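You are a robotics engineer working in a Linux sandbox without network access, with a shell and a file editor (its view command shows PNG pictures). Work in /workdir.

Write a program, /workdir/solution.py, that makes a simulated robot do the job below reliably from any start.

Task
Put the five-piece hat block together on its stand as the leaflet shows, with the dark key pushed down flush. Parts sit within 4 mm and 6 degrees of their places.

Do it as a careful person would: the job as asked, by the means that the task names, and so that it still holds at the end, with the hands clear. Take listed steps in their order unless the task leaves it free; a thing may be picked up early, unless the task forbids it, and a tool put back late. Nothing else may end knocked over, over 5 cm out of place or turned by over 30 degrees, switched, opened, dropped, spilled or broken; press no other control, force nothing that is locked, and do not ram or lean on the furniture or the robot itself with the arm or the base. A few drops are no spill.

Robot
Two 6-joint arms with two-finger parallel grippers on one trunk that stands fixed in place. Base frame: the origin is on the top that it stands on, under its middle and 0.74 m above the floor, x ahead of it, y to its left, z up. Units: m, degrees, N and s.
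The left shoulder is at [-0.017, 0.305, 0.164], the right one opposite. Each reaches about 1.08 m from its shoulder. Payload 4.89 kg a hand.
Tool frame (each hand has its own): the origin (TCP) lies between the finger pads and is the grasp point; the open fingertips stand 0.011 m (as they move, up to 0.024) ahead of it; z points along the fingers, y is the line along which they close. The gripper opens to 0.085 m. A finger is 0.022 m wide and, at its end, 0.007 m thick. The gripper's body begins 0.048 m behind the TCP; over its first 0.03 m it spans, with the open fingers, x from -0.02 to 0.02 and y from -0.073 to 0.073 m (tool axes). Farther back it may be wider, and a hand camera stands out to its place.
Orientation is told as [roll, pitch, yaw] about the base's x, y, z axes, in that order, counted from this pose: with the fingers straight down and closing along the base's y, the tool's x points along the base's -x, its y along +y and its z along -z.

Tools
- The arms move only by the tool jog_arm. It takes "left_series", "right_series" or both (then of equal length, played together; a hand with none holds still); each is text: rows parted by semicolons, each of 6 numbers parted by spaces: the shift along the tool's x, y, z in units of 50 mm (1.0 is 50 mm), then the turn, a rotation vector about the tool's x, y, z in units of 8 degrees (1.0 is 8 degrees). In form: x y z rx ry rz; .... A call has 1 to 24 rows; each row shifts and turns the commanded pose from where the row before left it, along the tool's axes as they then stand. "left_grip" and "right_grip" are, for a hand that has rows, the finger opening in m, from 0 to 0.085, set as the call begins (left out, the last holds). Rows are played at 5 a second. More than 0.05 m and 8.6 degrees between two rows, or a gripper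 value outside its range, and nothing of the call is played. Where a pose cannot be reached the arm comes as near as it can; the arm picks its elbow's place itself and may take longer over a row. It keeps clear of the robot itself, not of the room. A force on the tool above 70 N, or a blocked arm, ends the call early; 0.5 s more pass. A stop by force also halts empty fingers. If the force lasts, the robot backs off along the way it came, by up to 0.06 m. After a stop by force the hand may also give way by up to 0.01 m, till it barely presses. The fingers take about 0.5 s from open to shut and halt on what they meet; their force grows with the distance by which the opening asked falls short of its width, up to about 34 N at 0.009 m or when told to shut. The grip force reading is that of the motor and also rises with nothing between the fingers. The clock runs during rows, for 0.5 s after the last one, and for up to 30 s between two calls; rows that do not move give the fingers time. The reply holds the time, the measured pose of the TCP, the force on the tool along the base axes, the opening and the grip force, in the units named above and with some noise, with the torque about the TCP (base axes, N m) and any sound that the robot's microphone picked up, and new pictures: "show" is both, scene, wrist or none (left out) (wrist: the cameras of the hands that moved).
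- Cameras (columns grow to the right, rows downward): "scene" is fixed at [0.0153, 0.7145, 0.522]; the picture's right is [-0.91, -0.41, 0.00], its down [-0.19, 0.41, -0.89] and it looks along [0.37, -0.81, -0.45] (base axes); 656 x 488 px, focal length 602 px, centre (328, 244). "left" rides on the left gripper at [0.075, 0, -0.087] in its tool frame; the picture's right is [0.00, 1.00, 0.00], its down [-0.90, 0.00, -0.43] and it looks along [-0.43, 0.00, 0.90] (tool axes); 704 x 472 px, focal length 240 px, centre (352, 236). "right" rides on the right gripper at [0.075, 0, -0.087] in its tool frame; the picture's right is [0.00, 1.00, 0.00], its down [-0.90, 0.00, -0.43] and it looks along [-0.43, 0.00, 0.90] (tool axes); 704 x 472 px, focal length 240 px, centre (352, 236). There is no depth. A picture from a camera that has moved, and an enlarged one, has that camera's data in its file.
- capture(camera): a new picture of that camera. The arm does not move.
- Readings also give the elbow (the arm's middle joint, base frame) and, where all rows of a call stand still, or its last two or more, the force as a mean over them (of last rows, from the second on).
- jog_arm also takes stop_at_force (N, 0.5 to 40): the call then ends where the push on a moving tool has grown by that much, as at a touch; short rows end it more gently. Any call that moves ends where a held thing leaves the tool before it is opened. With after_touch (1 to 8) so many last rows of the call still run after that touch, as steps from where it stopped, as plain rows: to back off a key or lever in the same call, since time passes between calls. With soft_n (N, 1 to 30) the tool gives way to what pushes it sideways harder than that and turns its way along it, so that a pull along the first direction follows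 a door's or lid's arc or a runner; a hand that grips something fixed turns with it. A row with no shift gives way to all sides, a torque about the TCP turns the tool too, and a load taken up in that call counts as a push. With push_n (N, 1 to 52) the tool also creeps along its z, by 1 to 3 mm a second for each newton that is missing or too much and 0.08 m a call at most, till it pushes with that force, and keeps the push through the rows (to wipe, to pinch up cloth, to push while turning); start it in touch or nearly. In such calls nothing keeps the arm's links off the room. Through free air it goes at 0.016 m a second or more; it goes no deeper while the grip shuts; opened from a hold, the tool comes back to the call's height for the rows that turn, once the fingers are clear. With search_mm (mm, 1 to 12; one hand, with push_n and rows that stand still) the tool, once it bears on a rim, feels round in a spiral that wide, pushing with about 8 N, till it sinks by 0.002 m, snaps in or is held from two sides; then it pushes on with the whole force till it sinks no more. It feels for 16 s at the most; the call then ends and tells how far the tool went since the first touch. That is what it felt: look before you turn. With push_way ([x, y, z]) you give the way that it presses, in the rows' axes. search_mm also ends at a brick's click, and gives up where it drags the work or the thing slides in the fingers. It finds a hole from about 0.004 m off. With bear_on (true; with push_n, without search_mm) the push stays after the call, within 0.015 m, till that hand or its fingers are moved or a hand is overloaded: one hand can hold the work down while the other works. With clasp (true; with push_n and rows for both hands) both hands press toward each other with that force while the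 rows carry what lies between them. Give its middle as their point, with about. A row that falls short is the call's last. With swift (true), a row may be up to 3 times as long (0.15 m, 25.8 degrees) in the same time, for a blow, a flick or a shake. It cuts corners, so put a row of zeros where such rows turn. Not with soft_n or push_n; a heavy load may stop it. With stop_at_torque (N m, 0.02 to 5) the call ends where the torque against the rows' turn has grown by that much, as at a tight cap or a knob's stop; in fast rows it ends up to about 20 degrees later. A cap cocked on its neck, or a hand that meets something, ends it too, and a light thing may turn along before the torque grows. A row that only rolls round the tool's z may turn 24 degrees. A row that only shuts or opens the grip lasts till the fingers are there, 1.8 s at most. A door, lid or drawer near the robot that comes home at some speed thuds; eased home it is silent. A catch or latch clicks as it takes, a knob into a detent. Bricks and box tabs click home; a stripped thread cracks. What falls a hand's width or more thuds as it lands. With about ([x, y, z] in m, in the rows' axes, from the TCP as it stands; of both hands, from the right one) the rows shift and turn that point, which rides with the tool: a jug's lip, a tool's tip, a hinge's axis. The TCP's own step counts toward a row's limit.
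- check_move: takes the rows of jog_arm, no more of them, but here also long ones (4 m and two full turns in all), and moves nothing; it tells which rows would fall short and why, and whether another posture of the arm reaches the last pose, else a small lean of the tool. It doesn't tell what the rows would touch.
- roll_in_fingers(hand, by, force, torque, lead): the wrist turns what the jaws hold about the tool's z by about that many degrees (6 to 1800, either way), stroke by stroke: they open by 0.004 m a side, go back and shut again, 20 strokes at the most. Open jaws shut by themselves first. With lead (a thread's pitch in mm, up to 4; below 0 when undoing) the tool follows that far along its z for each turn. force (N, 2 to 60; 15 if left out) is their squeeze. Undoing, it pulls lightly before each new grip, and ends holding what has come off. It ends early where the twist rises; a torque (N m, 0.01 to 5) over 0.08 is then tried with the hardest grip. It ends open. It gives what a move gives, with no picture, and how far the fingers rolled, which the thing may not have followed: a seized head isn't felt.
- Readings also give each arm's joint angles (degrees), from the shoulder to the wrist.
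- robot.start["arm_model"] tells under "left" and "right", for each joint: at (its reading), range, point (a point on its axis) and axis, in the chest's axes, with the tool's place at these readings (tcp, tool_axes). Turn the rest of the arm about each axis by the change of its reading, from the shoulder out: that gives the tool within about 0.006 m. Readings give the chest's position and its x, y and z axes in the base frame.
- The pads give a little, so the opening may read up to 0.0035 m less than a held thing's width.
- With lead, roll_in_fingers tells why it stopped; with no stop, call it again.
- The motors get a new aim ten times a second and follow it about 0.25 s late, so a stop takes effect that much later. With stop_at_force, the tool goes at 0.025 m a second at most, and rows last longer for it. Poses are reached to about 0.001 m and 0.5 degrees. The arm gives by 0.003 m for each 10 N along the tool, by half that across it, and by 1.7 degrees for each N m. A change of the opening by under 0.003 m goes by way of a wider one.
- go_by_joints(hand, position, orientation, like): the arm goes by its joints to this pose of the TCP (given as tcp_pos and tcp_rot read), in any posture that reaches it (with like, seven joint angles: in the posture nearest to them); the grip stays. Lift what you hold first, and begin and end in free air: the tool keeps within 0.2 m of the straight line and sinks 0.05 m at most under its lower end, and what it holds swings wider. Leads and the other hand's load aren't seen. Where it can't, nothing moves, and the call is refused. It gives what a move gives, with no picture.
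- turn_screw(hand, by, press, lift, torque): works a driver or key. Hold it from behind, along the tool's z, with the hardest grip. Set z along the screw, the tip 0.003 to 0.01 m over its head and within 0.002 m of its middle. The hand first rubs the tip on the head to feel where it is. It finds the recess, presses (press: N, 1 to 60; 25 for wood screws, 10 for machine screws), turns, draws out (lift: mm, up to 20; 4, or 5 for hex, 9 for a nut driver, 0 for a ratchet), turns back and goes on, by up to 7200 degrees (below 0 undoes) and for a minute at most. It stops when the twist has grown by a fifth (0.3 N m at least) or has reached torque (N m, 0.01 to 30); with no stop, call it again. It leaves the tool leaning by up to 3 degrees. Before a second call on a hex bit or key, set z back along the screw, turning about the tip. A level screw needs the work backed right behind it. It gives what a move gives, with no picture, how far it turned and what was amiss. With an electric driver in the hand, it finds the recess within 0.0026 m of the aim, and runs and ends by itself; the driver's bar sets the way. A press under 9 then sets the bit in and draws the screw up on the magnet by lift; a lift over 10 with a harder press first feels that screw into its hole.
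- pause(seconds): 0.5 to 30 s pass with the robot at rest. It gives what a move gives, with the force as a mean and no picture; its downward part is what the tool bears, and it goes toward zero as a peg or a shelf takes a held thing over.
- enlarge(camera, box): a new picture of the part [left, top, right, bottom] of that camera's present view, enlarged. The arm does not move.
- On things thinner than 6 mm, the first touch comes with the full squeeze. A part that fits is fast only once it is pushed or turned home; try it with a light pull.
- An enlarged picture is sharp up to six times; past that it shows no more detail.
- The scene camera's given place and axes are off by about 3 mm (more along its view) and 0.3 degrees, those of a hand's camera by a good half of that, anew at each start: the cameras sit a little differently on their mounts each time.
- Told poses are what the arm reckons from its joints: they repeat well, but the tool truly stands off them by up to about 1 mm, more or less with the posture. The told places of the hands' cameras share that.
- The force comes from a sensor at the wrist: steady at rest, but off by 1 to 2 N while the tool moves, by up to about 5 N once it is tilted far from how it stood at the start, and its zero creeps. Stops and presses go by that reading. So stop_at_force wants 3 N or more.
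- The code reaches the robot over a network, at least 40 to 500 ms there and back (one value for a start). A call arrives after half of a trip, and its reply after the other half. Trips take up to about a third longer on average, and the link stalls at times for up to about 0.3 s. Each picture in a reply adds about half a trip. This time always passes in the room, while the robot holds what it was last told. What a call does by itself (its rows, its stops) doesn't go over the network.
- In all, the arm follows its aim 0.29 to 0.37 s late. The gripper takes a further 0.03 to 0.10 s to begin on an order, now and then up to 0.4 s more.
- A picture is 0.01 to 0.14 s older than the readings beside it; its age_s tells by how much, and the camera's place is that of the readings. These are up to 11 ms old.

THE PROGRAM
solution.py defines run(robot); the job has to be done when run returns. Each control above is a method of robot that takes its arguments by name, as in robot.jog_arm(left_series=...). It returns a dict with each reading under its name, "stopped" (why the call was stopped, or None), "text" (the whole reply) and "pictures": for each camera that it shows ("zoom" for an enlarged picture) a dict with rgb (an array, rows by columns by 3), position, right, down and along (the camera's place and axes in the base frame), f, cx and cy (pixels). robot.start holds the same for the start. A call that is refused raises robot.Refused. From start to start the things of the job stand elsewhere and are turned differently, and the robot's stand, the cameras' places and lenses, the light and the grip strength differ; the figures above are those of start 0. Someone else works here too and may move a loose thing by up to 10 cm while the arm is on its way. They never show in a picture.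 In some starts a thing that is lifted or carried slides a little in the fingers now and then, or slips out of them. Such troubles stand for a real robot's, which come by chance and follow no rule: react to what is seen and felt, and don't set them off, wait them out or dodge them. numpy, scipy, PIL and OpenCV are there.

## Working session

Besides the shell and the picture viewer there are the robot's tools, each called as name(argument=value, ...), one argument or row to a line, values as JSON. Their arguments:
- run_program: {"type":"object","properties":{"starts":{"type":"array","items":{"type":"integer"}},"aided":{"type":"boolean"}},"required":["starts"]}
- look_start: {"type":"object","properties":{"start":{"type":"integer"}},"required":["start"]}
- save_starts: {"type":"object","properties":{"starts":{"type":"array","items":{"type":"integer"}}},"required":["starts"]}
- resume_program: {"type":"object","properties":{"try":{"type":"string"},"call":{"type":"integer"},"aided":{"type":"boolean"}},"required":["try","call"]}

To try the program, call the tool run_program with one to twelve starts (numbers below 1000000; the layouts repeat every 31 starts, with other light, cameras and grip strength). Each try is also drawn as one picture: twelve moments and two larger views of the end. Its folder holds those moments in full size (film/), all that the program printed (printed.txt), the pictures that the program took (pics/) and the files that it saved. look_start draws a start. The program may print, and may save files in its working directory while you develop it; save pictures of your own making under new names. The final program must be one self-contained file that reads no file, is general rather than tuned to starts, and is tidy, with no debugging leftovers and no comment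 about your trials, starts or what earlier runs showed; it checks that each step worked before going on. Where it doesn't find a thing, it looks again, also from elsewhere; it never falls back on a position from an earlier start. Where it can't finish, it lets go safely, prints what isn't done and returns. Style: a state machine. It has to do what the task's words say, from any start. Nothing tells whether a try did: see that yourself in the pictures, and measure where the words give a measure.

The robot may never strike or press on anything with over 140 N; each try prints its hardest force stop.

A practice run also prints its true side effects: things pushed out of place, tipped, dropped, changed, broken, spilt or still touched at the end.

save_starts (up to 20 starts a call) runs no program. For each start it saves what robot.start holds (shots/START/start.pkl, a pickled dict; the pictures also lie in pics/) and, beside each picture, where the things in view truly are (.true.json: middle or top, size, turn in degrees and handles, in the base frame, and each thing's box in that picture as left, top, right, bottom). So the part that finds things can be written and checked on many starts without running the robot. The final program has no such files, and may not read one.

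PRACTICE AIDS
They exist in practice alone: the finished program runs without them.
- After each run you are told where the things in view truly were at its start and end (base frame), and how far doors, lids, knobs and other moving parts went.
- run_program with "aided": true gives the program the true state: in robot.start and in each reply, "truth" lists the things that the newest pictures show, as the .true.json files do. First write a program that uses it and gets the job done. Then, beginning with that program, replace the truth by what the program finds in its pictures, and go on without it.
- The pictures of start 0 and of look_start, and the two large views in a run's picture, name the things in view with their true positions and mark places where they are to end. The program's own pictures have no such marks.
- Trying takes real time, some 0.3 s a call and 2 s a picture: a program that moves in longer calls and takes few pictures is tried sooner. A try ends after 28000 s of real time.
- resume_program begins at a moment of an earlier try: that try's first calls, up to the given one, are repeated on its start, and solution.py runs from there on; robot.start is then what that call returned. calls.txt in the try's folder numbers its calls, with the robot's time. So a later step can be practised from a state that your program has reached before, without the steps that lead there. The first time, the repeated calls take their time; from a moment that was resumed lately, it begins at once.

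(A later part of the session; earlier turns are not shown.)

```bash
cd /workdir && cat src/c_arm.py && cat tab.py mont.py tools.py && python3 tab.py
```

```text
# ---------------------------------------------------------------------------------------------
# The arms: kinematics, and their bodies as balls (rows of x, y, z, radius)
# ---------------------------------------------------------------------------------------------

UPPER_ARM, FOREARM, WRIST_SIDE, WRIST_LINK, TOOL_LENGTH = 0.425, 0.392, 0.134, 0.100, 0.2424
SHOULDER = np.array([0.06, -0.42, 0.164])       # of the right arm; the left is its mirror image
JOINT_LOW = np.array([-165, -90, 12, -60, 22, -170])
JOINT_HIGH = np.array([165, 107, 160, 265, 158, 170])
WIDE_OPEN = 0.085
CAMERA = pose_of((0.075, 0, -0.087), np.array([(0, 1, 0), (-0.9026, 0, -0.4305), (-0.4305, 0, 0.9026)]).T)


def ball_row(start, end, radius, count):
    return np.c_[np.linspace(start, end, count), np.full(count, radius)]


MAST = np.vstack([ball_row((0, 0, 0.02), (0, 0, 0.06), 0.047, 2),
                  ball_row((-0.1, -0.014, 0.102), (0.06, -0.014, 0.102), 0.017, 11),
                  ball_row((-0.1, 0.014, 0.102), (0.06, 0.014, 0.102), 0.017, 11),
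                  ball_row((0, 0, 0.11), (-0.16, 0, 0.72), 0.022, 24)])


def fingertip(width):
    """How far the fingertips stand ahead of the TCP at this opening."""
    return np.sqrt(0.057 ** 2 - (width / 2 - 0.006) ** 2) - 0.0326


def hand_balls(width):
    """The gripper in the tool frame. The last two balls are its camera."""
    y, z, rows = width / 2 / MM, fingertip(width) / MM, []
    rows.append(ball_row((-7, y + 3.5, z - 4), (7, y + 3.5, z - 4), 4, 3))
    for x in (-1, 1):
        rows.append(ball_row((4.5 * x, y + 6.8, z - 12), (4.5 * x, y + 6.8, z - 39), 6.8, 4))
        rows.append(ball_row((6 * x, y + 9, z - 47), (6 * x, y + 25, z - 51), 8.5, 2))
        rows.append(ball_row((5 * x, y + 27, z - 60), (5 * x, 57 + y / 5, -66 - 0.55 * y), 8.5, 4))
        rows.append(ball_row((11 * x, y + 2, z - 56), (11 * x, 13, -82), 8, 4))
        rows.append(np.array([(5 * x, 10, -62, 14), (0, 24, -82, 21), (16 * x, 16, -110, 17)]))
    half = np.vstack(rows)
    rest = [(0, 0, -128, 40), (0, 0, -155, 42), (-41, 0, -94, 18), (-41, 0, -112, 18), (55, 0, -113, 10), (81, 0, -99, 25)]
    return np.vstack([half, half * (1, -1, 1, 1), rest]) * MM


class Kinematics:
    """One arm, elbow up. Joint angles come as rows of six."""

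    def __init__(self, hand):
        self.mirror = np.array([1.0, -1.0 if hand == "left" else 1.0, 1.0])
        self.flip = np.outer(np.r_[self.mirror, 1], np.r_[self.mirror, 1])

    @staticmethod
    def links(joints):
        q = np.radians(np.atleast_2d(joints)).T[..., None]
        out = np.cos(q[0]) * (1, 0, 0) + np.sin(q[0]) * (0, 1, 0)
        side = np.cross(UP, out)
        elbow = SHOULDER + UPPER_ARM * (np.sin(q[1]) * out + np.cos(q[1]) * UP)
        wrist = elbow + FOREARM * (np.sin(q[1] + q[2]) * out + np.cos(q[1] + q[2]) * UP)
        dip = q[1] + q[2] - q[3]
        link = np.cos(dip) * out - np.sin(dip) * UP
        z = np.cos(q[4]) * side - np.sin(q[4]) * (np.sin(dip) * out + np.cos(dip) * UP)
        x = -np.cos(q[5]) * link - np.sin(q[5]) * np.cross(z, link)
        return out, side, elbow, wrist, link, x, z

    def tool(self, joints):
        _, side, _, wrist, link, x, z = self.links(joints)
        poses = np.tile(np.eye(4), (len(z), 1, 1))
        poses[:, :3] = np.stack([x, np.cross(z, x), z, wrist + WRIST_SIDE * side + WRIST_LINK * link + TOOL_LENGTH * z], 2)
        return poses * self.flip

    def joints(self, poses):
        """Joint angles for tool poses; NaN where the arm cannot get there."""
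        poses = np.reshape(poses, (-1, 4, 4)) * self.flip
        x, z = poses[:, :3, 0], poses[:, :3, 2]
        centre = poses[:, :3, 3] - TOOL_LENGTH * z - SHOULDER
        with np.errstate(invalid="ignore"):
            q0 = np.arctan2(centre[:, 1], centre[:, 0]) - np.arcsin(WRIST_SIDE / np.hypot(centre[:, 0], centre[:, 1]))
            out = np.stack([np.cos(q0), np.sin(q0), 0 * q0], 1)
            dip = np.arctan2(-dot(z, out), -z[:, 2])
            link = np.cos(dip)[:, None] * out - np.sin(dip)[:, None] * UP
            far, high = dot(centre - WRIST_LINK * link, out), centre[:, 2] - WRIST_LINK * link[:, 2]
            q2 = np.arccos((far ** 2 + high ** 2 - UPPER_ARM ** 2 - FOREARM ** 2) / (2 * UPPER_ARM * FOREARM))
            q1 = np.arctan2(far, high) - np.arctan2(FOREARM * np.sin(q2), UPPER_ARM + FOREARM * np.cos(q2))
            q4 = np.arccos(dot(z, np.cross(UP, out)))
            q5 = np.arctan2(-dot(np.cross(z, link), x), -dot(link, x))
        return np.degrees(np.stack([q0, q1, q2, q1 + q2 - dip, q4, q5], 1))

    def body(self, joints):
        """Balls of the arm for each row of joints: (base and shoulder, upper arm, forearm and wrist)."""
        out, side, elbow, wrist, link, _, z = self.links(joints)
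        shoulder = SHOULDER + 0 * side
        centre = wrist + WRIST_SIDE * side + WRIST_LINK * link

        def row(start, end, radius, count):
            places = np.linspace(start, end, count, axis=1) * self.mirror
            return np.concatenate([places, np.full((*places.shape[:2], 1), radius)], 2)

        cap = [shoulder + 0.188 * side + 0.041 * (np.sin(a) * out - np.cos(a) * UP) for a in (-0.6, 0, 0.6)]
        root = [row(shoulder - 0.15 * UP, shoulder - 0.15 * UP, 0.077, 1), row(shoulder - 0.09 * UP, shoulder + 0.02 * UP, 0.063, 4),
                row(shoulder + 0.04 * side, shoulder + 0.16 * side, 0.061, 7), *(row(p, p, 0.02, 1) for p in cap)]
        upper = [row(shoulder + 0.138 * side + 0.15 * (elbow - shoulder), elbow + 0.138 * side, 0.056, 9),
                 row(elbow, elbow + 0.16 * side, 0.062, 4)]
        outer = [row(0.85 * elbow + 0.15 * wrist, wrist, 0.046, 9), row(wrist - 0.02 * side, wrist + WRIST_SIDE * side, 0.046, 5),
                 row(centre - 0.13 * link, centre, 0.046, 4), row(centre - 0.03 * z, centre + 0.065 * z, 0.045, 4)]
        return tuple(np.concatenate(rows, 1) for rows in (root, upper, outer))


def carried_balls(poses, balls):
    """Balls given in the tool frame, at each of the tool's poses."""
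    poses = np.reshape(poses, (-1, 4, 4))
    places = balls[:, :3] @ poses[:, :3, :3].transpose(0, 2, 1) + poses[:, None, :3, 3]
    return np.concatenate([places, np.broadcast_to(balls[:, 3:], (*places.shape[:2], 1))], 2)


def ball_gap(some, others, within=0.05):
    """The least distance between two sets of balls, or `within` if none is nearer."""
    for _ in range(2):
        low, high = (others[:, :3] - others[:, 3:]).min(0) - within, (others[:, :3] + others[:, 3:]).max(0) + within
        near = some[((some[:, :3] + some[:, 3:] > low) & (some[:, :3] - some[:, 3:] < high)).all(1)]
        if not len(near):
            return within
        some, others = others, near
    return min(within, (cdist(some[:, :3], others[:, :3]) - some[:, 3:] - others[:, 3]).min())

import json,pickle
for s in range(31):
    th={}
    for c in ['scene','left','right']:
        for t in json.load(open(f'shots/{s}/pics/000_{c}.true.json'))['things']:
            th[(t['name'],tuple(t['centre']))]=t
    out=[]
    for k,t in th.items():
        n={'hat block stand':'ST','oval block collar':'CO','brass block peg':'PEG','long block piece':'L','short block piece':'S','dark block key':'K','hat block leaflet':'lf','collar board':'cb','piece board':'pb'}.get(t['name'],t['name'])
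        if n in('lf','cb','pb'): continue
        c=t['centre']
        ex={a:b for a,b in t.items() if a not in('name','centre','size','yaw','tilt','foot_top_z','box')}
        out.append(f"{n}({c[0]*1000:.0f},{c[1]*1000:.0f},{c[2]*1000:.0f};{t['yaw']:.0f}"+(f" T{t['tilt']}" if t['tilt'] else '')+(f" {ex}" if ex else '')+")")
    print(s,' '.join(out))
import sys,cv2,numpy as np,glob
# usage: mont.py cols scale files...
cols=int(sys.argv[1]); sc=float(sys.argv[2]); fs=sys.argv[3:]
ims=[]
for f in fs:
    i=cv2.imread(f); 
    c=np.zeros((488,704,3),np.uint8)
    if i.shape[0]>488 or i.shape[1]>704:
        k=min(488/i.shape[0],704/i.shape[1]); i=cv2.resize(i,None,fx=k,fy=k,interpolation=cv2.INTER_AREA)[:488,:704]
    c[:i.shape[0],:i.shape[1]]=i
    c=cv2.resize(c,None,fx=sc,fy=sc,interpolation=cv2.INTER_AREA)
    cv2.putText(c,f.split('/')[-1][:-4],(3,14),0,0.5,(0,255,255),1); ims.append(c)
while len(ims)%cols: ims.append(ims[0]*0)
cv2.imwrite('/workdir/v/m.png',np.vstack([np.hstack(ims[i:i+cols]) for i in range(0,len(ims),cols)]))
import json,cv2,numpy as np
def load(f):
    f=f.replace('.png','').replace('.json','')
    d=json.load(open(f+'.json')); d={k:(np.array(v) if isinstance(v,list) else v) for k,v in d.items()}
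    d['rgb']=cv2.imread(f+'.png')[:,:,::-1].copy(); return d
def proj(c,P):
    Q=np.asarray(P)-c['position']; z=Q@c['along']
    return np.stack([c['cx']+c['f']*(Q@c['right'])/z,c['cy']+c['f']*(Q@c['down'])/z],-1)
def back(c,uv,z):
    uv=np.asarray(uv,float); d=c['along']+((uv[...,0:1]-c['cx'])*c['right']+(uv[...,1:2]-c['cy'])*c['down'])/c['f']
    return c['position']+d*((z-c['position'][2])/d[...,2:3])
def rect(c,o,ex,ey,w,h,res):
    g=np.stack(np.meshgrid((np.arange(w)-w/2)*res,(np.arange(h)-h/2)*res),-1)
    P=np.array(o)+g[...,0:1]*np.array(ex)+g[...,1:2]*np.array(ey)
    uv=proj(c,P).astype(np.float32)-0.5
    return cv2.remap(c['rgb'],uv[...,0],uv[...,1],cv2.INTER_LINEAR)
0 ST(287,-42,15;-90) CO(300,235,20;-90) PEG(315,99,24;69) L(210,-470,63;-150) S(384,-403,63;32) L(322,-250,63;83) S(176,-260,63;34) K(281,-340,63;-97)
1 ST(345,60,15;-90) CO(289,331,20;-42) PEG(468,203,24;151) L(416,-331,63;5) S(201,-320,63;-53) L(325,-137,63;-105) S(315,-298,63;-27)
2 ST(352,64,15;-92) CO(360,396,20;-89) PEG(362,219,32;166) L(335,-336,63;88) S(372,-253,63;104) L(237,-144,63;90) S(432,-113,63;-2) K(97,32,32;174 T90) block piece board(350,-235,4;-90)
3 ST(208,60,15;94) CO(350,335,20;-90) PEG(425,175,24;53) L(405,-406,61;52 T4) S(559,-245,55;61) L(208,-299,63;143) S(160,-160,55;88) K(374,-153,63;19) block piece board(350,-235,4;-90)
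4 ST(295,10,15;-90) CO(252,316,20;-7) PEG(178,170,32;-120) L(365,-419,63;-132) S(92,-115,55;45) L(399,-259,63;-83) S(12,-217,55;171) K(195,-323,63;-113) block piece board(300,-285,4;-90)
5 ST(345,-2,15;-86) CO(307,327,20;41) PEG(474,149,24;62) L(373,-448,61;-12 T5) S(465,-399,63;-172) L(400,-262,63;-101) S(140,-194,55;-18) K(217,-321,63;37) block piece board(350,-285,4;-90)
6 ST(295,110,15;-90) CO(281,376,20;-86) PEG(281,376,32;-86) L(174,-206,63;168) S(482,-239,55;-98) L(346,-416,29;-175 T90) S(301,-196,63;152) K(106,-20,55;151) block piece board(300,-185,4;-90)
7 ST(352,53,15;-91) CO(350,335,20;-90) PEG(342,197,24;128) L(474,-250,63;75) S(339,-233,63;-152) L(380,-140,63;90) S(230,-151,63;-93) K(230,-243,40;-55 T90) block piece board(350,-235,4;-90)
8 ST(339,-2,15;-90) CO(302,319,20;156) PEG(406,141,24;53) L(328,-480,59;-62 T7) S(544,-322,22;-81 T90) L(198,-180,63;-103) S(153,-280,59;62 T9) K(286,-301,63;40) block piece board(326,-305,4;-92)
9 ST(356,44,15;-90) CO(345,336,20;-93) PEG(303,189,8;-3 T90) L(326,-406,60;-31 T5) S(575,-268,55;-101) L(380,-140,63;90) S(148,-87,55;-120) K(384,-247,63;-91) block piece board(350,-235,4;-90)
10 ST(341,73,15;-88) CO(321,342,20;-89) L(280,-342,63;78) S(444,-214,63;-49) L(345,-135,63;95) S(159,-244,60;75 T11) K(180,-127,63;13) block piece board(324,-232,4;-85)
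11 ST(345,60,15;-90) CO(350,335,20;-90) PEG(275,202,24;-126) L(324,-341,63;54) S(466,-213,63;-24) L(354,-128,63;93) S(196,-217,63;-150) K(142,-116,58;32 T10) block piece board(329,-224,4;-87)
12 ST(327,51,15;-90) CO(350,335,20;-90) PEG(317,201,24;-127) L(341,-395,62;38 T4) S(144,-152,55;-130) L(384,-139,63;90) S(457,-232,63;52) K(173,-273,55;65) block piece board(359,-233,4;-90)
13 ST(279,6,15;-95) CO(276,278,20;-96) PEG(276,278,32;-96) L(373,-449,61;55 T5) S(391,-223,63;-126) L(297,-253,63;-7) S(210,-352,63;162) block piece board(300,-285,4;-90)
14 ST(301,99,15;-91) CO(290,392,20;-91) PEG(350,249,24;-120) L(398,-367,58;-78 T7) S(511,-203,22;-89 T90) L(202,-76,63;-99) S(41,-175,55;4) K(273,-409,27;-75 T90) block piece board(300,-185,4;-90)
15 ST(337,53,15;-101) CO(350,385,20;-96) PEG(290,216,32;146) L(337,-380,63;57) S(588,-220,55;-98) L(325,-160,63;95) S(124,-249,22;-3 T90) K(384,-255,63;116) block piece board(332,-252,4;-92)
16 ST(244,63,15;-91) CO(292,398,20;-170) PEG(418,169,24;-160) L(340,-399,61;137 T4) S(415,-228,63;-156) L(330,-140,63;90) S(20,-160,55;42) K(334,-242,63;-79) block piece board(300,-235,4;-90)
17 ST(338,64,15;-90) CO(320,373,20;-161) PEG(270,204,24;5) L(287,-404,61;164 T4) S(622,-214,55;-151) L(330,-148,63;50) S(192,-124,63;-7) K(450,-335,63;-8) block piece board(322,-238,4;-93)
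18 ST(324,-33,15;-92) CO(322,232,20;-95) PEG(322,232,32;-95) L(308,-466,63;-171) S(218,-269,63;-89) L(320,-199,63;90) S(464,-407,63;-164) K(388,-310,63;153) block piece board(350,-335,4;-90)
19 ST(315,62,15;-93) CO(337,336,20;-96) PEG(337,336,32;-96) L(331,-368,63;77) S(247,-244,63;104) L(371,-139,63;92) S(123,-158,55;-112) K(221,-153,63;-98) block piece board(344,-235,4;-88)
20 ST(358,62,15;-88) CO(327,343,20;-97) PEG(349,196,17;160 T64) L(303,-370,63;-65) S(457,-347,63;-6) L(273,-115,63;98) S(455,-224,63;-65) K(333,-221,63;157) block piece board(343,-238,4;-91)
21 ST(276,110,15;-88) CO(300,385,20;-90) PEG(224,252,24;-140) L(280,-234,63;-175) S(305,-397,55;-158) L(334,-66,63;86) S(163,-201,63;-36) K(568,-190,55;67) block piece board(304,-156,4;-93)
22 ST(290,68,15;-93) CO(295,340,20;-89) PEG(230,193,8;-20 T90) L(362,-389,62;-16 T5) S(512,-216,55;84) L(330,-140,63;90) S(62,-173,55;-89) K(186,-108,63;-161)
23 ST(270,50,15;85) CO(334,322,20;-89) PEG(334,322,32;-89) L(359,-352,63;-74) S(450,-235,63;-90) L(380,-140,63;90) S(188,-332,61;109 T13) K(225,-163,63;-85) block piece board(350,-235,4;-90)
24 ST(345,10,15;-90) CO(319,346,20;160) PEG(292,143,8;171 T90) L(384,-364,63;-1) S(563,-299,55;171) L(362,-173,63;89) S(302,-287,63;-78) K(194,-182,63;-117) block piece board(330,-267,4;-91)
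25 ST(295,3,15;-97) CO(300,285,20;-90) PEG(300,285,32;-90) L(360,-467,60;-161 T4) S(227,-285,63;10) L(330,-190,63;90) S(191,-194,63;139) K(300,-285,63;-90)
26 ST(332,52,15;-90) CO(350,335,20;-90) PEG(436,195,24;96) L(259,-313,63;-73) S(306,-197,63;-43) L(516,-334,63;83) S(123,-158,55;-168) K(397,-156,63;57) block piece board(390,-229,4;-86)
27 ST(319,59,15;-83) CO(350,335,20;-90) PEG(350,335,32;-90) L(395,-398,61;-1 T4) S(138,-105,22;68 T90) L(380,-140,63;90) S(370,-240,63;-36) K(149,-290,32;-95 T90) block piece board(350,-235,4;-90)
28 ST(289,54,15;4) CO(333,336,20;-86) PEG(333,336,32;-86) L(344,-442,55;93) S(213,-325,63;-53) L(371,-151,63;87) S(203,-238,63;-44) K(546,-217,55;57) block piece board(335,-244,4;-93)
29 ST(345,-40,15;-90) CO(350,235,20;-90) PEG(327,104,24;-149) L(385,-502,59;-139 T5) S(646,-287,55;68) L(366,-216,63;91) S(206,-234,63;-6) K(338,-312,63;-89) block piece board(338,-312,4;-89)
30 ST(295,60,15;-90) CO(263,363,20;-79) PEG(237,202,24;29) L(329,-393,62;175 T4) S(57,-127,55;10) L(411,-227,63;-82) S(221,-200,63;-167) K(164,-107,63;126) block piece board(300,-235,4;-90)
```

```bash
cd /workdir && cat solution.py && cat meas.py && cat start0/pics/000_left.json && ls start0/pics && cat runs/007_start6/calls.txt | head -20
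```

```text
import numpy as np, pickle
from scipy.spatial.transform import Rotation as Rot
R0=np.diag([-1.,1,-1])
CAM_P=np.array([0.075,0,-0.087])
def ori(yaw=0,pitch=0,roll=0):
    return Rot.from_euler('xyz',[roll,pitch,yaw],degrees=True).as_matrix()@R0
class Arm:
    def __init__(s,robot,hand):
        s.robot,s.hand=robot,hand; s.take(robot.start); s.cp,s.cR=s.p.copy(),s.R.copy()
    def take(s,r):
        s.r=r; s.p=np.array(r[s.hand+'_tcp_pos']); s.R=Rot.from_euler('xyz',r[s.hand+'_tcp_rot'],degrees=True).as_matrix()@R0
        s.q=np.array(r[s.hand+'_joint angles']); s.F=np.array(r[s.hand+'_contact_force']); s.w=r[s.hand+'_width']
    def go(s,p,R=None,step=0.045,turn=8,grip=None,hold=0,**kw):
        p=np.array(p,float); R=s.cR if R is None else R
        rv=Rot.from_matrix(s.cR.T@R).as_rotvec()
        n=max(1,int(np.ceil(max(np.linalg.norm(p-s.cp)/step,np.degrees(np.linalg.norm(rv))/turn))))
        rows=[]
        for k in range(n):
            Rk=s.cR@Rot.from_rotvec(rv*k/n).as_matrix()
            rows.append(np.r_[Rk.T@(p-s.cp)/n/0.05,np.degrees(rv)/n/8])
        rows+= [np.zeros(6)]*hold
        for i in range(0,len(rows),24):
            a={s.hand+'_series':'; '.join(' '.join('%.5f'%v for v in r) for r in rows[i:i+24])}
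            if grip is not None: a[s.hand+'_grip']=grip
            r=s.robot.jog_arm(**a,**kw); s.take(r)
            if r['stopped']: break
        print(s.hand,'go',p.round(4),'err',((s.p-p)*1000).round(1),np.degrees(Rot.from_matrix(s.R@R.T).as_rotvec()).round(2),'F',s.F,'w',s.w,'q',s.q,r['stopped'] or '', r.get('sound',''))
        if r['stopped']: s.cp,s.cR=s.p.copy(),s.R.copy()
        else: s.cp,s.cR=p,R
        return r
CAM_R=np.array([[0,1,0],[-0.9026,0,-0.4305],[-0.4305,0,0.9026]]).T
def look(arm,target,dist,yaw,pitch,rad,up=0.0):
    """camera at dist from target; target lies 'up' degrees above the optical axis"""
    R=ori(yaw,pitch); a=np.radians(up)
    d=R@CAM_R@np.array([0,-np.sin(a),np.cos(a)])
    c=np.array(target)-d*dist
    p=c-R@CAM_P
    arm.go(p,R,hold=2)
    u=352; v=236-240*np.tan(a); h=240*rad/dist/np.cos(a)**2
    return arm.robot.enlarge(camera=arm.hand,box=[int(u-1.4*h),int(max(0,v-h)),int(u+1.4*h),int(v+h)])
class Kin:
    A2,A3,D4,D5,D6=0.425,0.392,0.134,0.100,0.2424
    def __init__(s,hand):
        s.M=np.diag([1.,-1 if hand=='left' else 1,1,1]); s.B=np.array([0.06,-0.42,0.164])
    def fk(s,q):
        q1,q2,q3,q4,q5,q6=np.radians(q); e=np.array([np.cos(q1),np.sin(q1),0]); n=np.array([-e[1],e[0],0]); z=np.array([0,0,1.])
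        f=q2+q3-q4; u=np.cos(f)*e-np.sin(f)*z; d=-np.sin(f)*e-np.cos(f)*z
        W=s.B+s.A2*(np.sin(q2)*e+np.cos(q2)*z)+s.A3*(np.sin(q2+q3)*e+np.cos(q2+q3)*z)+s.D4*n+s.D5*u
        tz=np.sin(q5)*d+np.cos(q5)*n; tx=-u*np.cos(q6)-np.cross(tz,u)*np.sin(q6)
        T=np.eye(4); T[:3]=np.stack([tx,np.cross(tz,tx),tz,W+s.D6*tz],1); return s.M@T@s.M
    def ik(s,T):
        T=s.M@T@s.M; tz=T[:3,2]; W=T[:3,3]-s.D6*tz-s.B; r=np.hypot(*W[:2])
        q1=np.arctan2(W[1],W[0])-np.arcsin(s.D4/r); e=np.array([np.cos(q1),np.sin(q1),0]); n=np.array([-e[1],e[0],0]); z=np.array([0,0,1.])
        q5=np.arccos(tz@n); f=np.arctan2(-tz@e,-tz[2]); u=np.cos(f)*e-np.sin(f)*z; V=W-s.D5*u; a,h=V@e,V[2]
        q3=np.arccos((a*a+h*h-s.A2**2-s.A3**2)/(2*s.A2*s.A3)); q2=np.arctan2(a,h)-np.arctan2(s.A3*np.sin(q3),s.A2+s.A3*np.cos(q3))
        q6=np.arctan2(-np.cross(tz,u)@T[:3,0],-u@T[:3,0]); return np.degrees([q1,q2,q3,q2+q3-f,q5,q6])
def TT(p,R):
    T=np.eye(4); T[:3,:3]=R; T[:3,3]=p; return T
def zoom(robot,hand,P,rad):
    c=robot.capture(camera=hand)['pictures'][hand]; Q=np.array(P)-c['position']; z=Q@c['along']
    u=c['cx']+c['f']*(Q@c['right'])/z; v=c['cy']+c['f']*(Q@c['down'])/z; h=c['f']*rad/z
    robot.enlarge(camera=hand,box=[int(max(0,u-1.4*h)),int(max(0,v-h)),int(u+1.4*h),int(v+h)])
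def run(robot):
    L,Rr=Arm(robot,'left'),Arm(robot,'right')
    Rr.go([0.4,-0.25,0.35],ori(0))
    P=[0.346,-0.416,0.03]
    look(Rr,P,0.3,0,0,0.11,25.5)
    Rr.go([0.4,-0.4,0.3],ori(90))
    look(Rr,P,0.3,90,-30,0.09,0)
    Rr.go([0.4,-0.4,0.3],ori(0))
    Rr.go([0.4,-0.25,0.3],ori(-90))
    look(Rr,P,0.3,-90,-15,0.09,0)
    Rr.go([0.35,-0.1,0.3],ori(0))
    Rr.go([0.3,-0.05,0.3],ori(120))
    K=[0.106,-0.02,0.09]
    look(Rr,K,0.22,150,0,0.06,25.5)
    look(Rr,[0.106,-0.02,0.055],0.27,195,-30,0.07,0)
    look(Rr,[0.106,-0.02,0.055],0.27,150,-35,0.07,0)
    Rr.go([0.3,-0.05,0.3],ori(170)); robot.capture(camera='right')
    Rr.go([0.3,-0.15,0.3],ori(170,-30)); robot.capture(camera='right')
    Rr.go([0.35,-0.15,0.25],ori(90,0))
    Rr.go([0.35,-0.12,0.22],ori(0,0))
    L.go([0.35,0.25,0.3],ori(-90))
    L.go([0.35,0.13,0.22],ori(-90,-60),hold=2)
    G=[0.35,-0.12,0.28]
    zoom(robot,'left',G,0.11)
    Rr.go([0.35,-0.12,0.22],ori(-90,0),hold=2)
    for g in(0.085,0.06,0.04,0.016,0.0):
        Rr.go([0.35,-0.12,0.22],ori(-90,0),grip=g,hold=5)
        zoom(robot,'left',G,0.10); robot.capture(camera='right')
from tools import *
from scipy.optimize import least_squares
from scipy.spatial.transform import Rotation as Rot
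from scipy.ndimage import map_coordinates
def adj(c,m):
    c=dict(c); A=np.stack([c['right'],c['down'],c['along']],1)
    c['position']=c['position']+A@m[:3]*1e-3; A=A@Rot.from_rotvec(np.radians(m[3:])).as_matrix()
    c['right'],c['down'],c['along']=A.T; return c
def search(c,uv,n,R):
    if 'lg' not in c: c['lg']=cv2.GaussianBlur(np.log(c['rgb'].astype(np.float32)+12),(0,0),0.8)
    s=np.arange(-R-1,R+1.01,0.5); t=np.stack([-n[:,1],n[:,0]],1)
    pr=0
    for k in(-1.5,0,1.5):
        g=(uv+k*t)[:,None]+s[None,:,None]*n[:,None]-0.5
        pr=pr+cv2.remap(c['lg'],g[...,0].astype(np.float32),g[...,1].astype(np.float32),cv2.INTER_LINEAR,borderMode=cv2.BORDER_REPLICATE)/3
    pr=np.exp(pr)
    g=np.linalg.norm(pr[:,2:]-pr[:,:-2],axis=2)/np.sqrt(pr[:,1:-1].mean(2)); s=s[1:-1]
    pk=np.zeros_like(g); pk[:,1:-1]=g[:,1:-1]*(g[:,1:-1]>=g[:,2:])*(g[:,1:-1]>g[:,:-2])
    w=np.minimum(pk,1.0)*np.exp(-0.5*(s/(R*0.6))**2); k=w.argmax(1).clip(1,len(s)-2); i=np.arange(len(k))
    a,b,cc=g[i,k-1],g[i,k],g[i,k+1]; off=0.25*(a-cc)/np.minimum(a-2*b+cc,-1e-6)
    ok=(pk[i,k]>0.25)&(uv[:,0]>R)&(uv[:,0]<c['rgb'].shape[1]-R)&(uv[:,1]>R)&(uv[:,1]<c['rgb'].shape[0]-R)
    return s[k]+off.clip(-.5,.5),ok
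def fit(cams,model,x0,names,Rs=(8,5,3,2,2),sig=None,out='v/m.png',cols=3):
    x=np.r_[np.array(x0,float),np.zeros(6)]; k=len(x0)
    for R in Rs:
        obs=[]
        for c in cams:
            search(c,np.ones((1,2)),np.array([[1.,0]]),2)
            cc=adj(c,x[k:]); P,T,V=model(x[:k],cc['position'])
            uv=proj(cc,P); t=proj(cc,P+T*1e-4)-uv; t/=np.linalg.norm(t,axis=1)[:,None]+1e-12; n=np.stack([-t[:,1],t[:,0]],1)
            d,ok=search(c,uv,n,R); obs.append((uv+d[:,None]*n,n,ok&V))
        def res(y):
            r=[]
            for c,(q,n,ok) in zip(cams,obs):
                cc=adj(c,y[k:]); P,T,V=model(y[:k],cc['position']); r.append(((proj(cc,P)-q)*n).sum(1)[ok])
            r.append(np.repeat(y[k:]/np.array([1.,1.,1.,.1,.1,.1])*0.1,60)); r.append((y[:k]-np.array(x0))*0.02)
            return np.concatenate(r)
        s=least_squares(res,x,loss='cauchy',f_scale=R/4,diff_step=None); x=s.x
    print('rms',np.median(abs(s.fun)),len(s.fun)); print({n:round(float(v),2) for n,v in zip(names,x)},x[k:].round(2))
    ims=[]
    for c in cams:
        cc=adj(c,x[k:]); P,T,V=model(x[:k],cc['position']); im=c['rgb'][:,:,::-1].copy()
        for u in proj(cc,P)[V]:
            if abs(u).max()<2000: cv2.circle(im,(int((u[0]-.5)*8),int((u[1]-.5)*8)),6,(255,255,0),-1,cv2.LINE_AA,3)
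        ims.append(cv2.resize(im,(704,472)))
    while len(ims)%cols: ims.append(ims[0]*0)
    cv2.imwrite(out,np.vstack([np.hstack(ims[i:i+cols]) for i in range(0,len(ims),cols)]))
    return x
def ell(cx,cy,yaw,a,b,z,n=120):
    t=np.linspace(0,2*np.pi,n,endpoint=False); R=Rot.from_euler('z',yaw,degrees=True).as_matrix()
    P=np.stack([a*np.cos(t),b*np.sin(t),0*t+z],1)@R.T+[cx,cy,0]; T=np.stack([-a*np.sin(t),b*np.cos(t),0*t],1)@R.T
    T/=np.linalg.norm(T,axis=1)[:,None]; return P/1000,T,np.cross(T,[0,0,1])
{"position": [0.398, -0.0209, 0.3834], "right": [0.0006, 1.0, 0.0021], "down": [0.903, -0.0015, 0.4295], "along": [0.4295, 0.0016, -0.903], "f": 240.0, "cx": 352.0, "cy": 236.0, "age_s": 0.048}000_left.json
000_left.png
000_right.json
000_right.png
000_scene.json
000_scene.png
1 1.8 s jog_arm
2 4.0 s jog_arm
3 4.2 s enlarge
4 7.6 s jog_arm
5 9.8 s jog_arm
6 10.0 s enlarge
7 13.3 s jog_arm
8 16.6 s jog_arm
9 18.6 s jog_arm
10 18.8 s enlarge
11 22.1 s jog_arm
12 26.0 s jog_arm
13 28.6 s jog_arm
14 28.8 s enlarge
15 31.5 s jog_arm
16 31.8 s enlarge
17 34.3 s jog_arm
18 34.5 s enlarge
19 36.6 s jog_arm
20 36.9 s capture
```

View /workdir/start0/pics/000_scene.png

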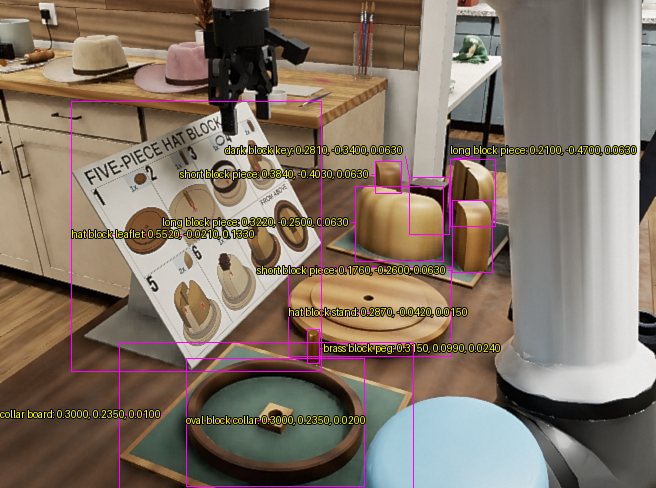

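View /workdir/start0/pics/000_right.png

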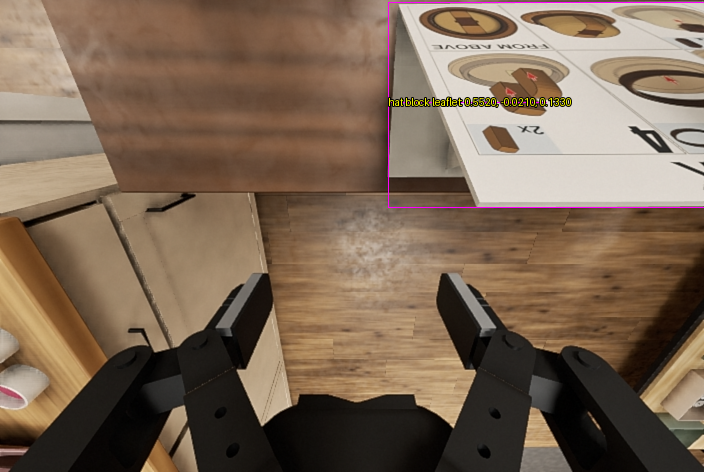

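```bash
cd /workdir && ls runs/*/pics/*.png | head -120; cat runs/007_start6/printed.txt | head -40
```

```text
runs/003_start6/pics/000_left.png
runs/003_start6/pics/000_right.png
runs/003_start6/pics/000_scene.png
runs/004_start7/pics/000_left.png
runs/004_start7/pics/000_right.png
runs/004_start7/pics/000_scene.png
runs/004_start7/pics/001_zoom.png
runs/004_start7/pics/002_zoom.png
runs/004_start7/pics/003_zoom.png
runs/004_start7/pics/004_zoom.png
runs/004_start7/pics/005_zoom.png
runs/004_start7/pics/006_zoom.png
runs/004_start7/pics/007_zoom.png
runs/004_start7/pics/008_zoom.png
runs/004_start7/pics/009_zoom.png
runs/004_start7/pics/010_zoom.png
runs/004_start7/pics/011_zoom.png
runs/004_start7/pics/012_zoom.png
runs/004_start7/pics/014_zoom.png
runs/004_start7/pics/015_right.png
runs/005_start27/pics/000_left.png
runs/005_start27/pics/000_right.png
runs/005_start27/pics/000_scene.png
runs/005_start27/pics/002_right.png
runs/005_start27/pics/004_right.png
runs/005_start27/pics/010_right.png
runs/005_start27/pics/013_right.png
runs/005_start27/pics/015_right.png
runs/005_start27/pics/018_right.png
runs/005_start27/pics/022_left.png
runs/005_start27/pics/024_left.png
runs/005_start27/pics/026_left.png
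runs/005_start27/pics/029_left.png
runs/006_start27/pics/000_left.png
runs/006_start27/pics/000_right.png
runs/006_start27/pics/000_scene.png
runs/006_start27/pics/003_zoom.png
runs/006_start27/pics/006_zoom.png
runs/006_start27/pics/009_zoom.png
runs/006_start27/pics/012_zoom.png
runs/006_start27/pics/018_zoom.png
runs/006_start27/pics/022_zoom.png
runs/006_start27/pics/026_zoom.png
runs/006_start27/pics/031_zoom.png
runs/006_start27/pics/034_zoom.png
runs/006_start27/pics/036_zoom.png
runs/006_start27/pics/038_zoom.png
runs/006_start27/pics/041_zoom.png
runs/006_start27/pics/045_zoom.png
runs/006_start27/pics/047_zoom.png
runs/006_start27/pics/050_zoom.png
runs/006_start27/pics/052_zoom.png
runs/006_start27/pics/055_zoom.png
runs/007_start6/pics/000_left.png
runs/007_start6/pics/000_right.png
runs/007_start6/pics/000_scene.png
runs/007_start6/pics/003_zoom.png
runs/007_start6/pics/007_zoom.png
runs/007_start6/pics/013_zoom.png
runs/007_start6/pics/018_zoom.png
runs/007_start6/pics/021_zoom.png
runs/007_start6/pics/023_zoom.png
runs/007_start6/pics/026_right.png
runs/007_start6/pics/028_right.png
runs/007_start6/pics/035_left.png
runs/007_start6/pics/036_zoom.png
runs/007_start6/pics/040_left.png
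runs/007_start6/pics/041_zoom.png
runs/007_start6/pics/042_right.png
runs/007_start6/pics/045_left.png
runs/007_start6/pics/046_zoom.png
runs/007_start6/pics/047_right.png
runs/007_start6/pics/049_left.png
runs/007_start6/pics/050_zoom.png
runs/007_start6/pics/051_right.png
runs/007_start6/pics/054_left.png
runs/007_start6/pics/055_zoom.png
runs/007_start6/pics/056_right.png
runs/007_start6/pics/058_left.png
runs/007_start6/pics/059_zoom.png
runs/007_start6/pics/060_right.png
right go [ 0.4  -0.25  0.35] err [-0.1 -0.5 -0.1] [ 0.1 -0.1 -0.1] F [0. 0. 0.] w 0.0852 q [  5.8 -18.7   0.  105.   86.5  89.9   5.8]  
right go [ 0.421 -0.416  0.243] err [ 0.2 -0.3 -0. ] [ 0.1 -0.  -0.1] F [-0.4  0.3 -0.1] w 0.0852 q [-21.2 -20.5   0.  121.8 101.3  90.  -21.1]  
right go [ 0.4 -0.4  0.3] err [ 0.2 -0.2  0.8] [ 0.2 -0.2  0.2] F [0.  0.3 0.1] w 0.0852 q [ -20.   -25.     0.   115.9   91.1   89.8 -110.2]  
right go [ 0.346  -0.5548  0.1621] err [ 0.6 -0.3  0.6] [0.1 0.  0.2] F [-0.3  0.5 -2.2] w 0.0852 q [ -62.2  -11.5    0.   126.    87.3   76.5 -155.7]  
right go [ 0.4 -0.4  0.3] err [ 0.7 -0.4  0.6] [-0.2 -0.2 -0.1] F [ 0.3 -0.2  0. ] w 0.0852 q [-19.7 -24.9   0.  116.   91.3  90.1 -19.7]  
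right go [ 0.4  -0.25  0.3 ] err [ 0.1 -0.6  0.7] [0.1 0.  0.2] F [-0.1 -0.2  0.2] w 0.0852 q [  5.8 -18.6   0.  112.1  93.5  89.9  95.6]  
right go [ 0.346  -0.3161  0.1935] err [-0.2 -0.7  0.7] [ 0.   -0.19  0.15] F [0.  0.5 0.8] w 0.0852 q [  6.3 -23.7   0.  132.  106.8 105.   96.3]  
right go [ 0.35 -0.1   0.3 ] err [-0.1 -0.2  0.6] [ 0.   0.1 -0.1] F [0.3 0.  0.2] w 0.0852 q [ 29.7 -10.8   0.  106.5  95.6  90.   29.8]  
right go [ 0.3  -0.05  0.3 ] err [-0.1 -1.4  0.3] [-0.21 -0.24  0.  ] F [0.3 0.4 0.5] w 0.0852 q [ 39.4  -9.6   0.  105.5  96.   90.4 -80.5]  
right go [0.041  0.0175 0.223 ] err [-0.4 -1.5  0.6] [ 0.05  0.09 -0.1 ] F [0.1 0.6 0.4] w 0.0852 q [ 74.6  -7.9   0.  115.6 107.8  89.9 -75.3]  
right go [0.2162 0.0095 0.1701] err [-0.5 -0.9 -0.1] [0.25 0.07 0.05] F [ 0.6 -1.1  0.7] w 0.0852 q [  44.7    9.4    0.   104.6   87.3   75.4 -153.9]  
right go [ 0.2131 -0.0818  0.1597] err [-0.5 -1.  -0.2] [ 0.24  0.09 -0.12] F [ 1.  -0.7 -1.9] w 0.0852 q [  23.8  -10.9    0.   129.2   95.8   62.2 -131.7]  
right go [ 0.3  -0.05  0.3 ] err [-0.4 -1.   0.2] [-0.12 -0.08  0.2 ] F [ 0.4 -0.1  0.5] w 0.0852 q [  39.3   -9.6    0.   105.6   96.    90.1 -130.8]  
right go [ 0.3  -0.15  0.3 ] err [-0.4 -0.7  0.4] [ 0.26 -0.04  0.25] F [ 1.  -0.4 -0.3] w 0.0852 q [  16.7   -8.8    0.   102.9   66.9   76.9 -156.8]  
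right go [ 0.35 -0.15  0.25] err [-0.3 -0.3  0.3] [-0.2  0.1  0.2] F [-0.1  0.2  0.5] w 0.0852 q [ 23.3 -15.    0.  117.  101.9  90.1 -66.9]  
right go [ 0.35 -0.12  0.22] err [-0.3 -0.9  0.1] [-0.2  0.2  0.1] F [ 0.5 -0.3  0.3] w 0.0852 q [ 27.2 -10.6   0.  118.3 107.4  90.1  27.1]  
left go [0.35 0.25 0.3 ] err [0.  0.4 0.3] [-0.1 -0.2  0.1] F [ 1.2 -0.2 -0.1] w 0.0852 q [  6.8 -25.8   0.  116.4  90.8  89.9 -83.1]  
left go [0.35 0.13 0.22] err [-0.1 -0.3  0.1] [-0.1  -0.05 -0.01] F [ 0.6  2.3 -1.6] w 0.0852 q [ -10.9  -24.1    0.   141.4   99.1   31.7 -111.1]  
right go [ 0.35 -0.12  0.22] err [-0.3 -1.  -0.3] [-0.2  0.1  0.3] F [0.6 0.  0.3] w 0.0852 q [ 27.2 -10.6   0.  118.3 107.5  90.1 116.9]  
right go [ 0.35 -0.12  0.22] err [-0.3 -1.  -0.2] [-0.2  0.1  0.4] F [ 0.5  0.1 -0.1] w 0.0852 q [ 27.2 -10.6   0.  118.3 107.5  90.1 116.9]  
right go [ 0.35 -0.12  0.22] err [-0.3 -1.  -0.3] [-0.2  0.1  0.4] F [ 0.4 -0.2  0. ] w 0.06 q [ 27.2 -10.6   0.  118.3 107.5  90.1 116.9]  
right go [ 0.35 -0.12  0.22] err [-0.4 -1.  -0.3] [-0.2  0.1  0.4] F [0.1 0.1 0.2] w 0.0399 q [ 27.2 -10.6   0.  118.3 107.5  90.1 116.9]  
right go [ 0.35 -0.12  0.22] err [-0.4 -1.  -0.4] [-0.2  0.1  0.4] F [0.3 0.  0.2] w 0.0159 q [ 27.2 -10.6   0.  118.4 107.6  90.1 116.9]  
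right go [ 0.35 -0.12  0.22] err [-0.4 -0.9  0.2] [-0.2  0.1  0.4] F [0.4 0.  0. ] w 0.0 q [ 27.2 -10.6   0.  118.3 107.5  90.1 116.9]  
```

```bash
cd /workdir && python3 mont.py 3 0.8 runs/005_start27/pics/002_right.png runs/005_start27/pics/004_right.png runs/005_start27/pics/010_right.png runs/005_start27/pics/013_right.png runs/005_start27/pics/022_left.png runs/005_start27/pics/024_left.png runs/007_start6/pics/026_right.png runs/007_start6/pics/028_right.png runs/007_start6/pics/003_zoom.png
```

```text
(no output)
```

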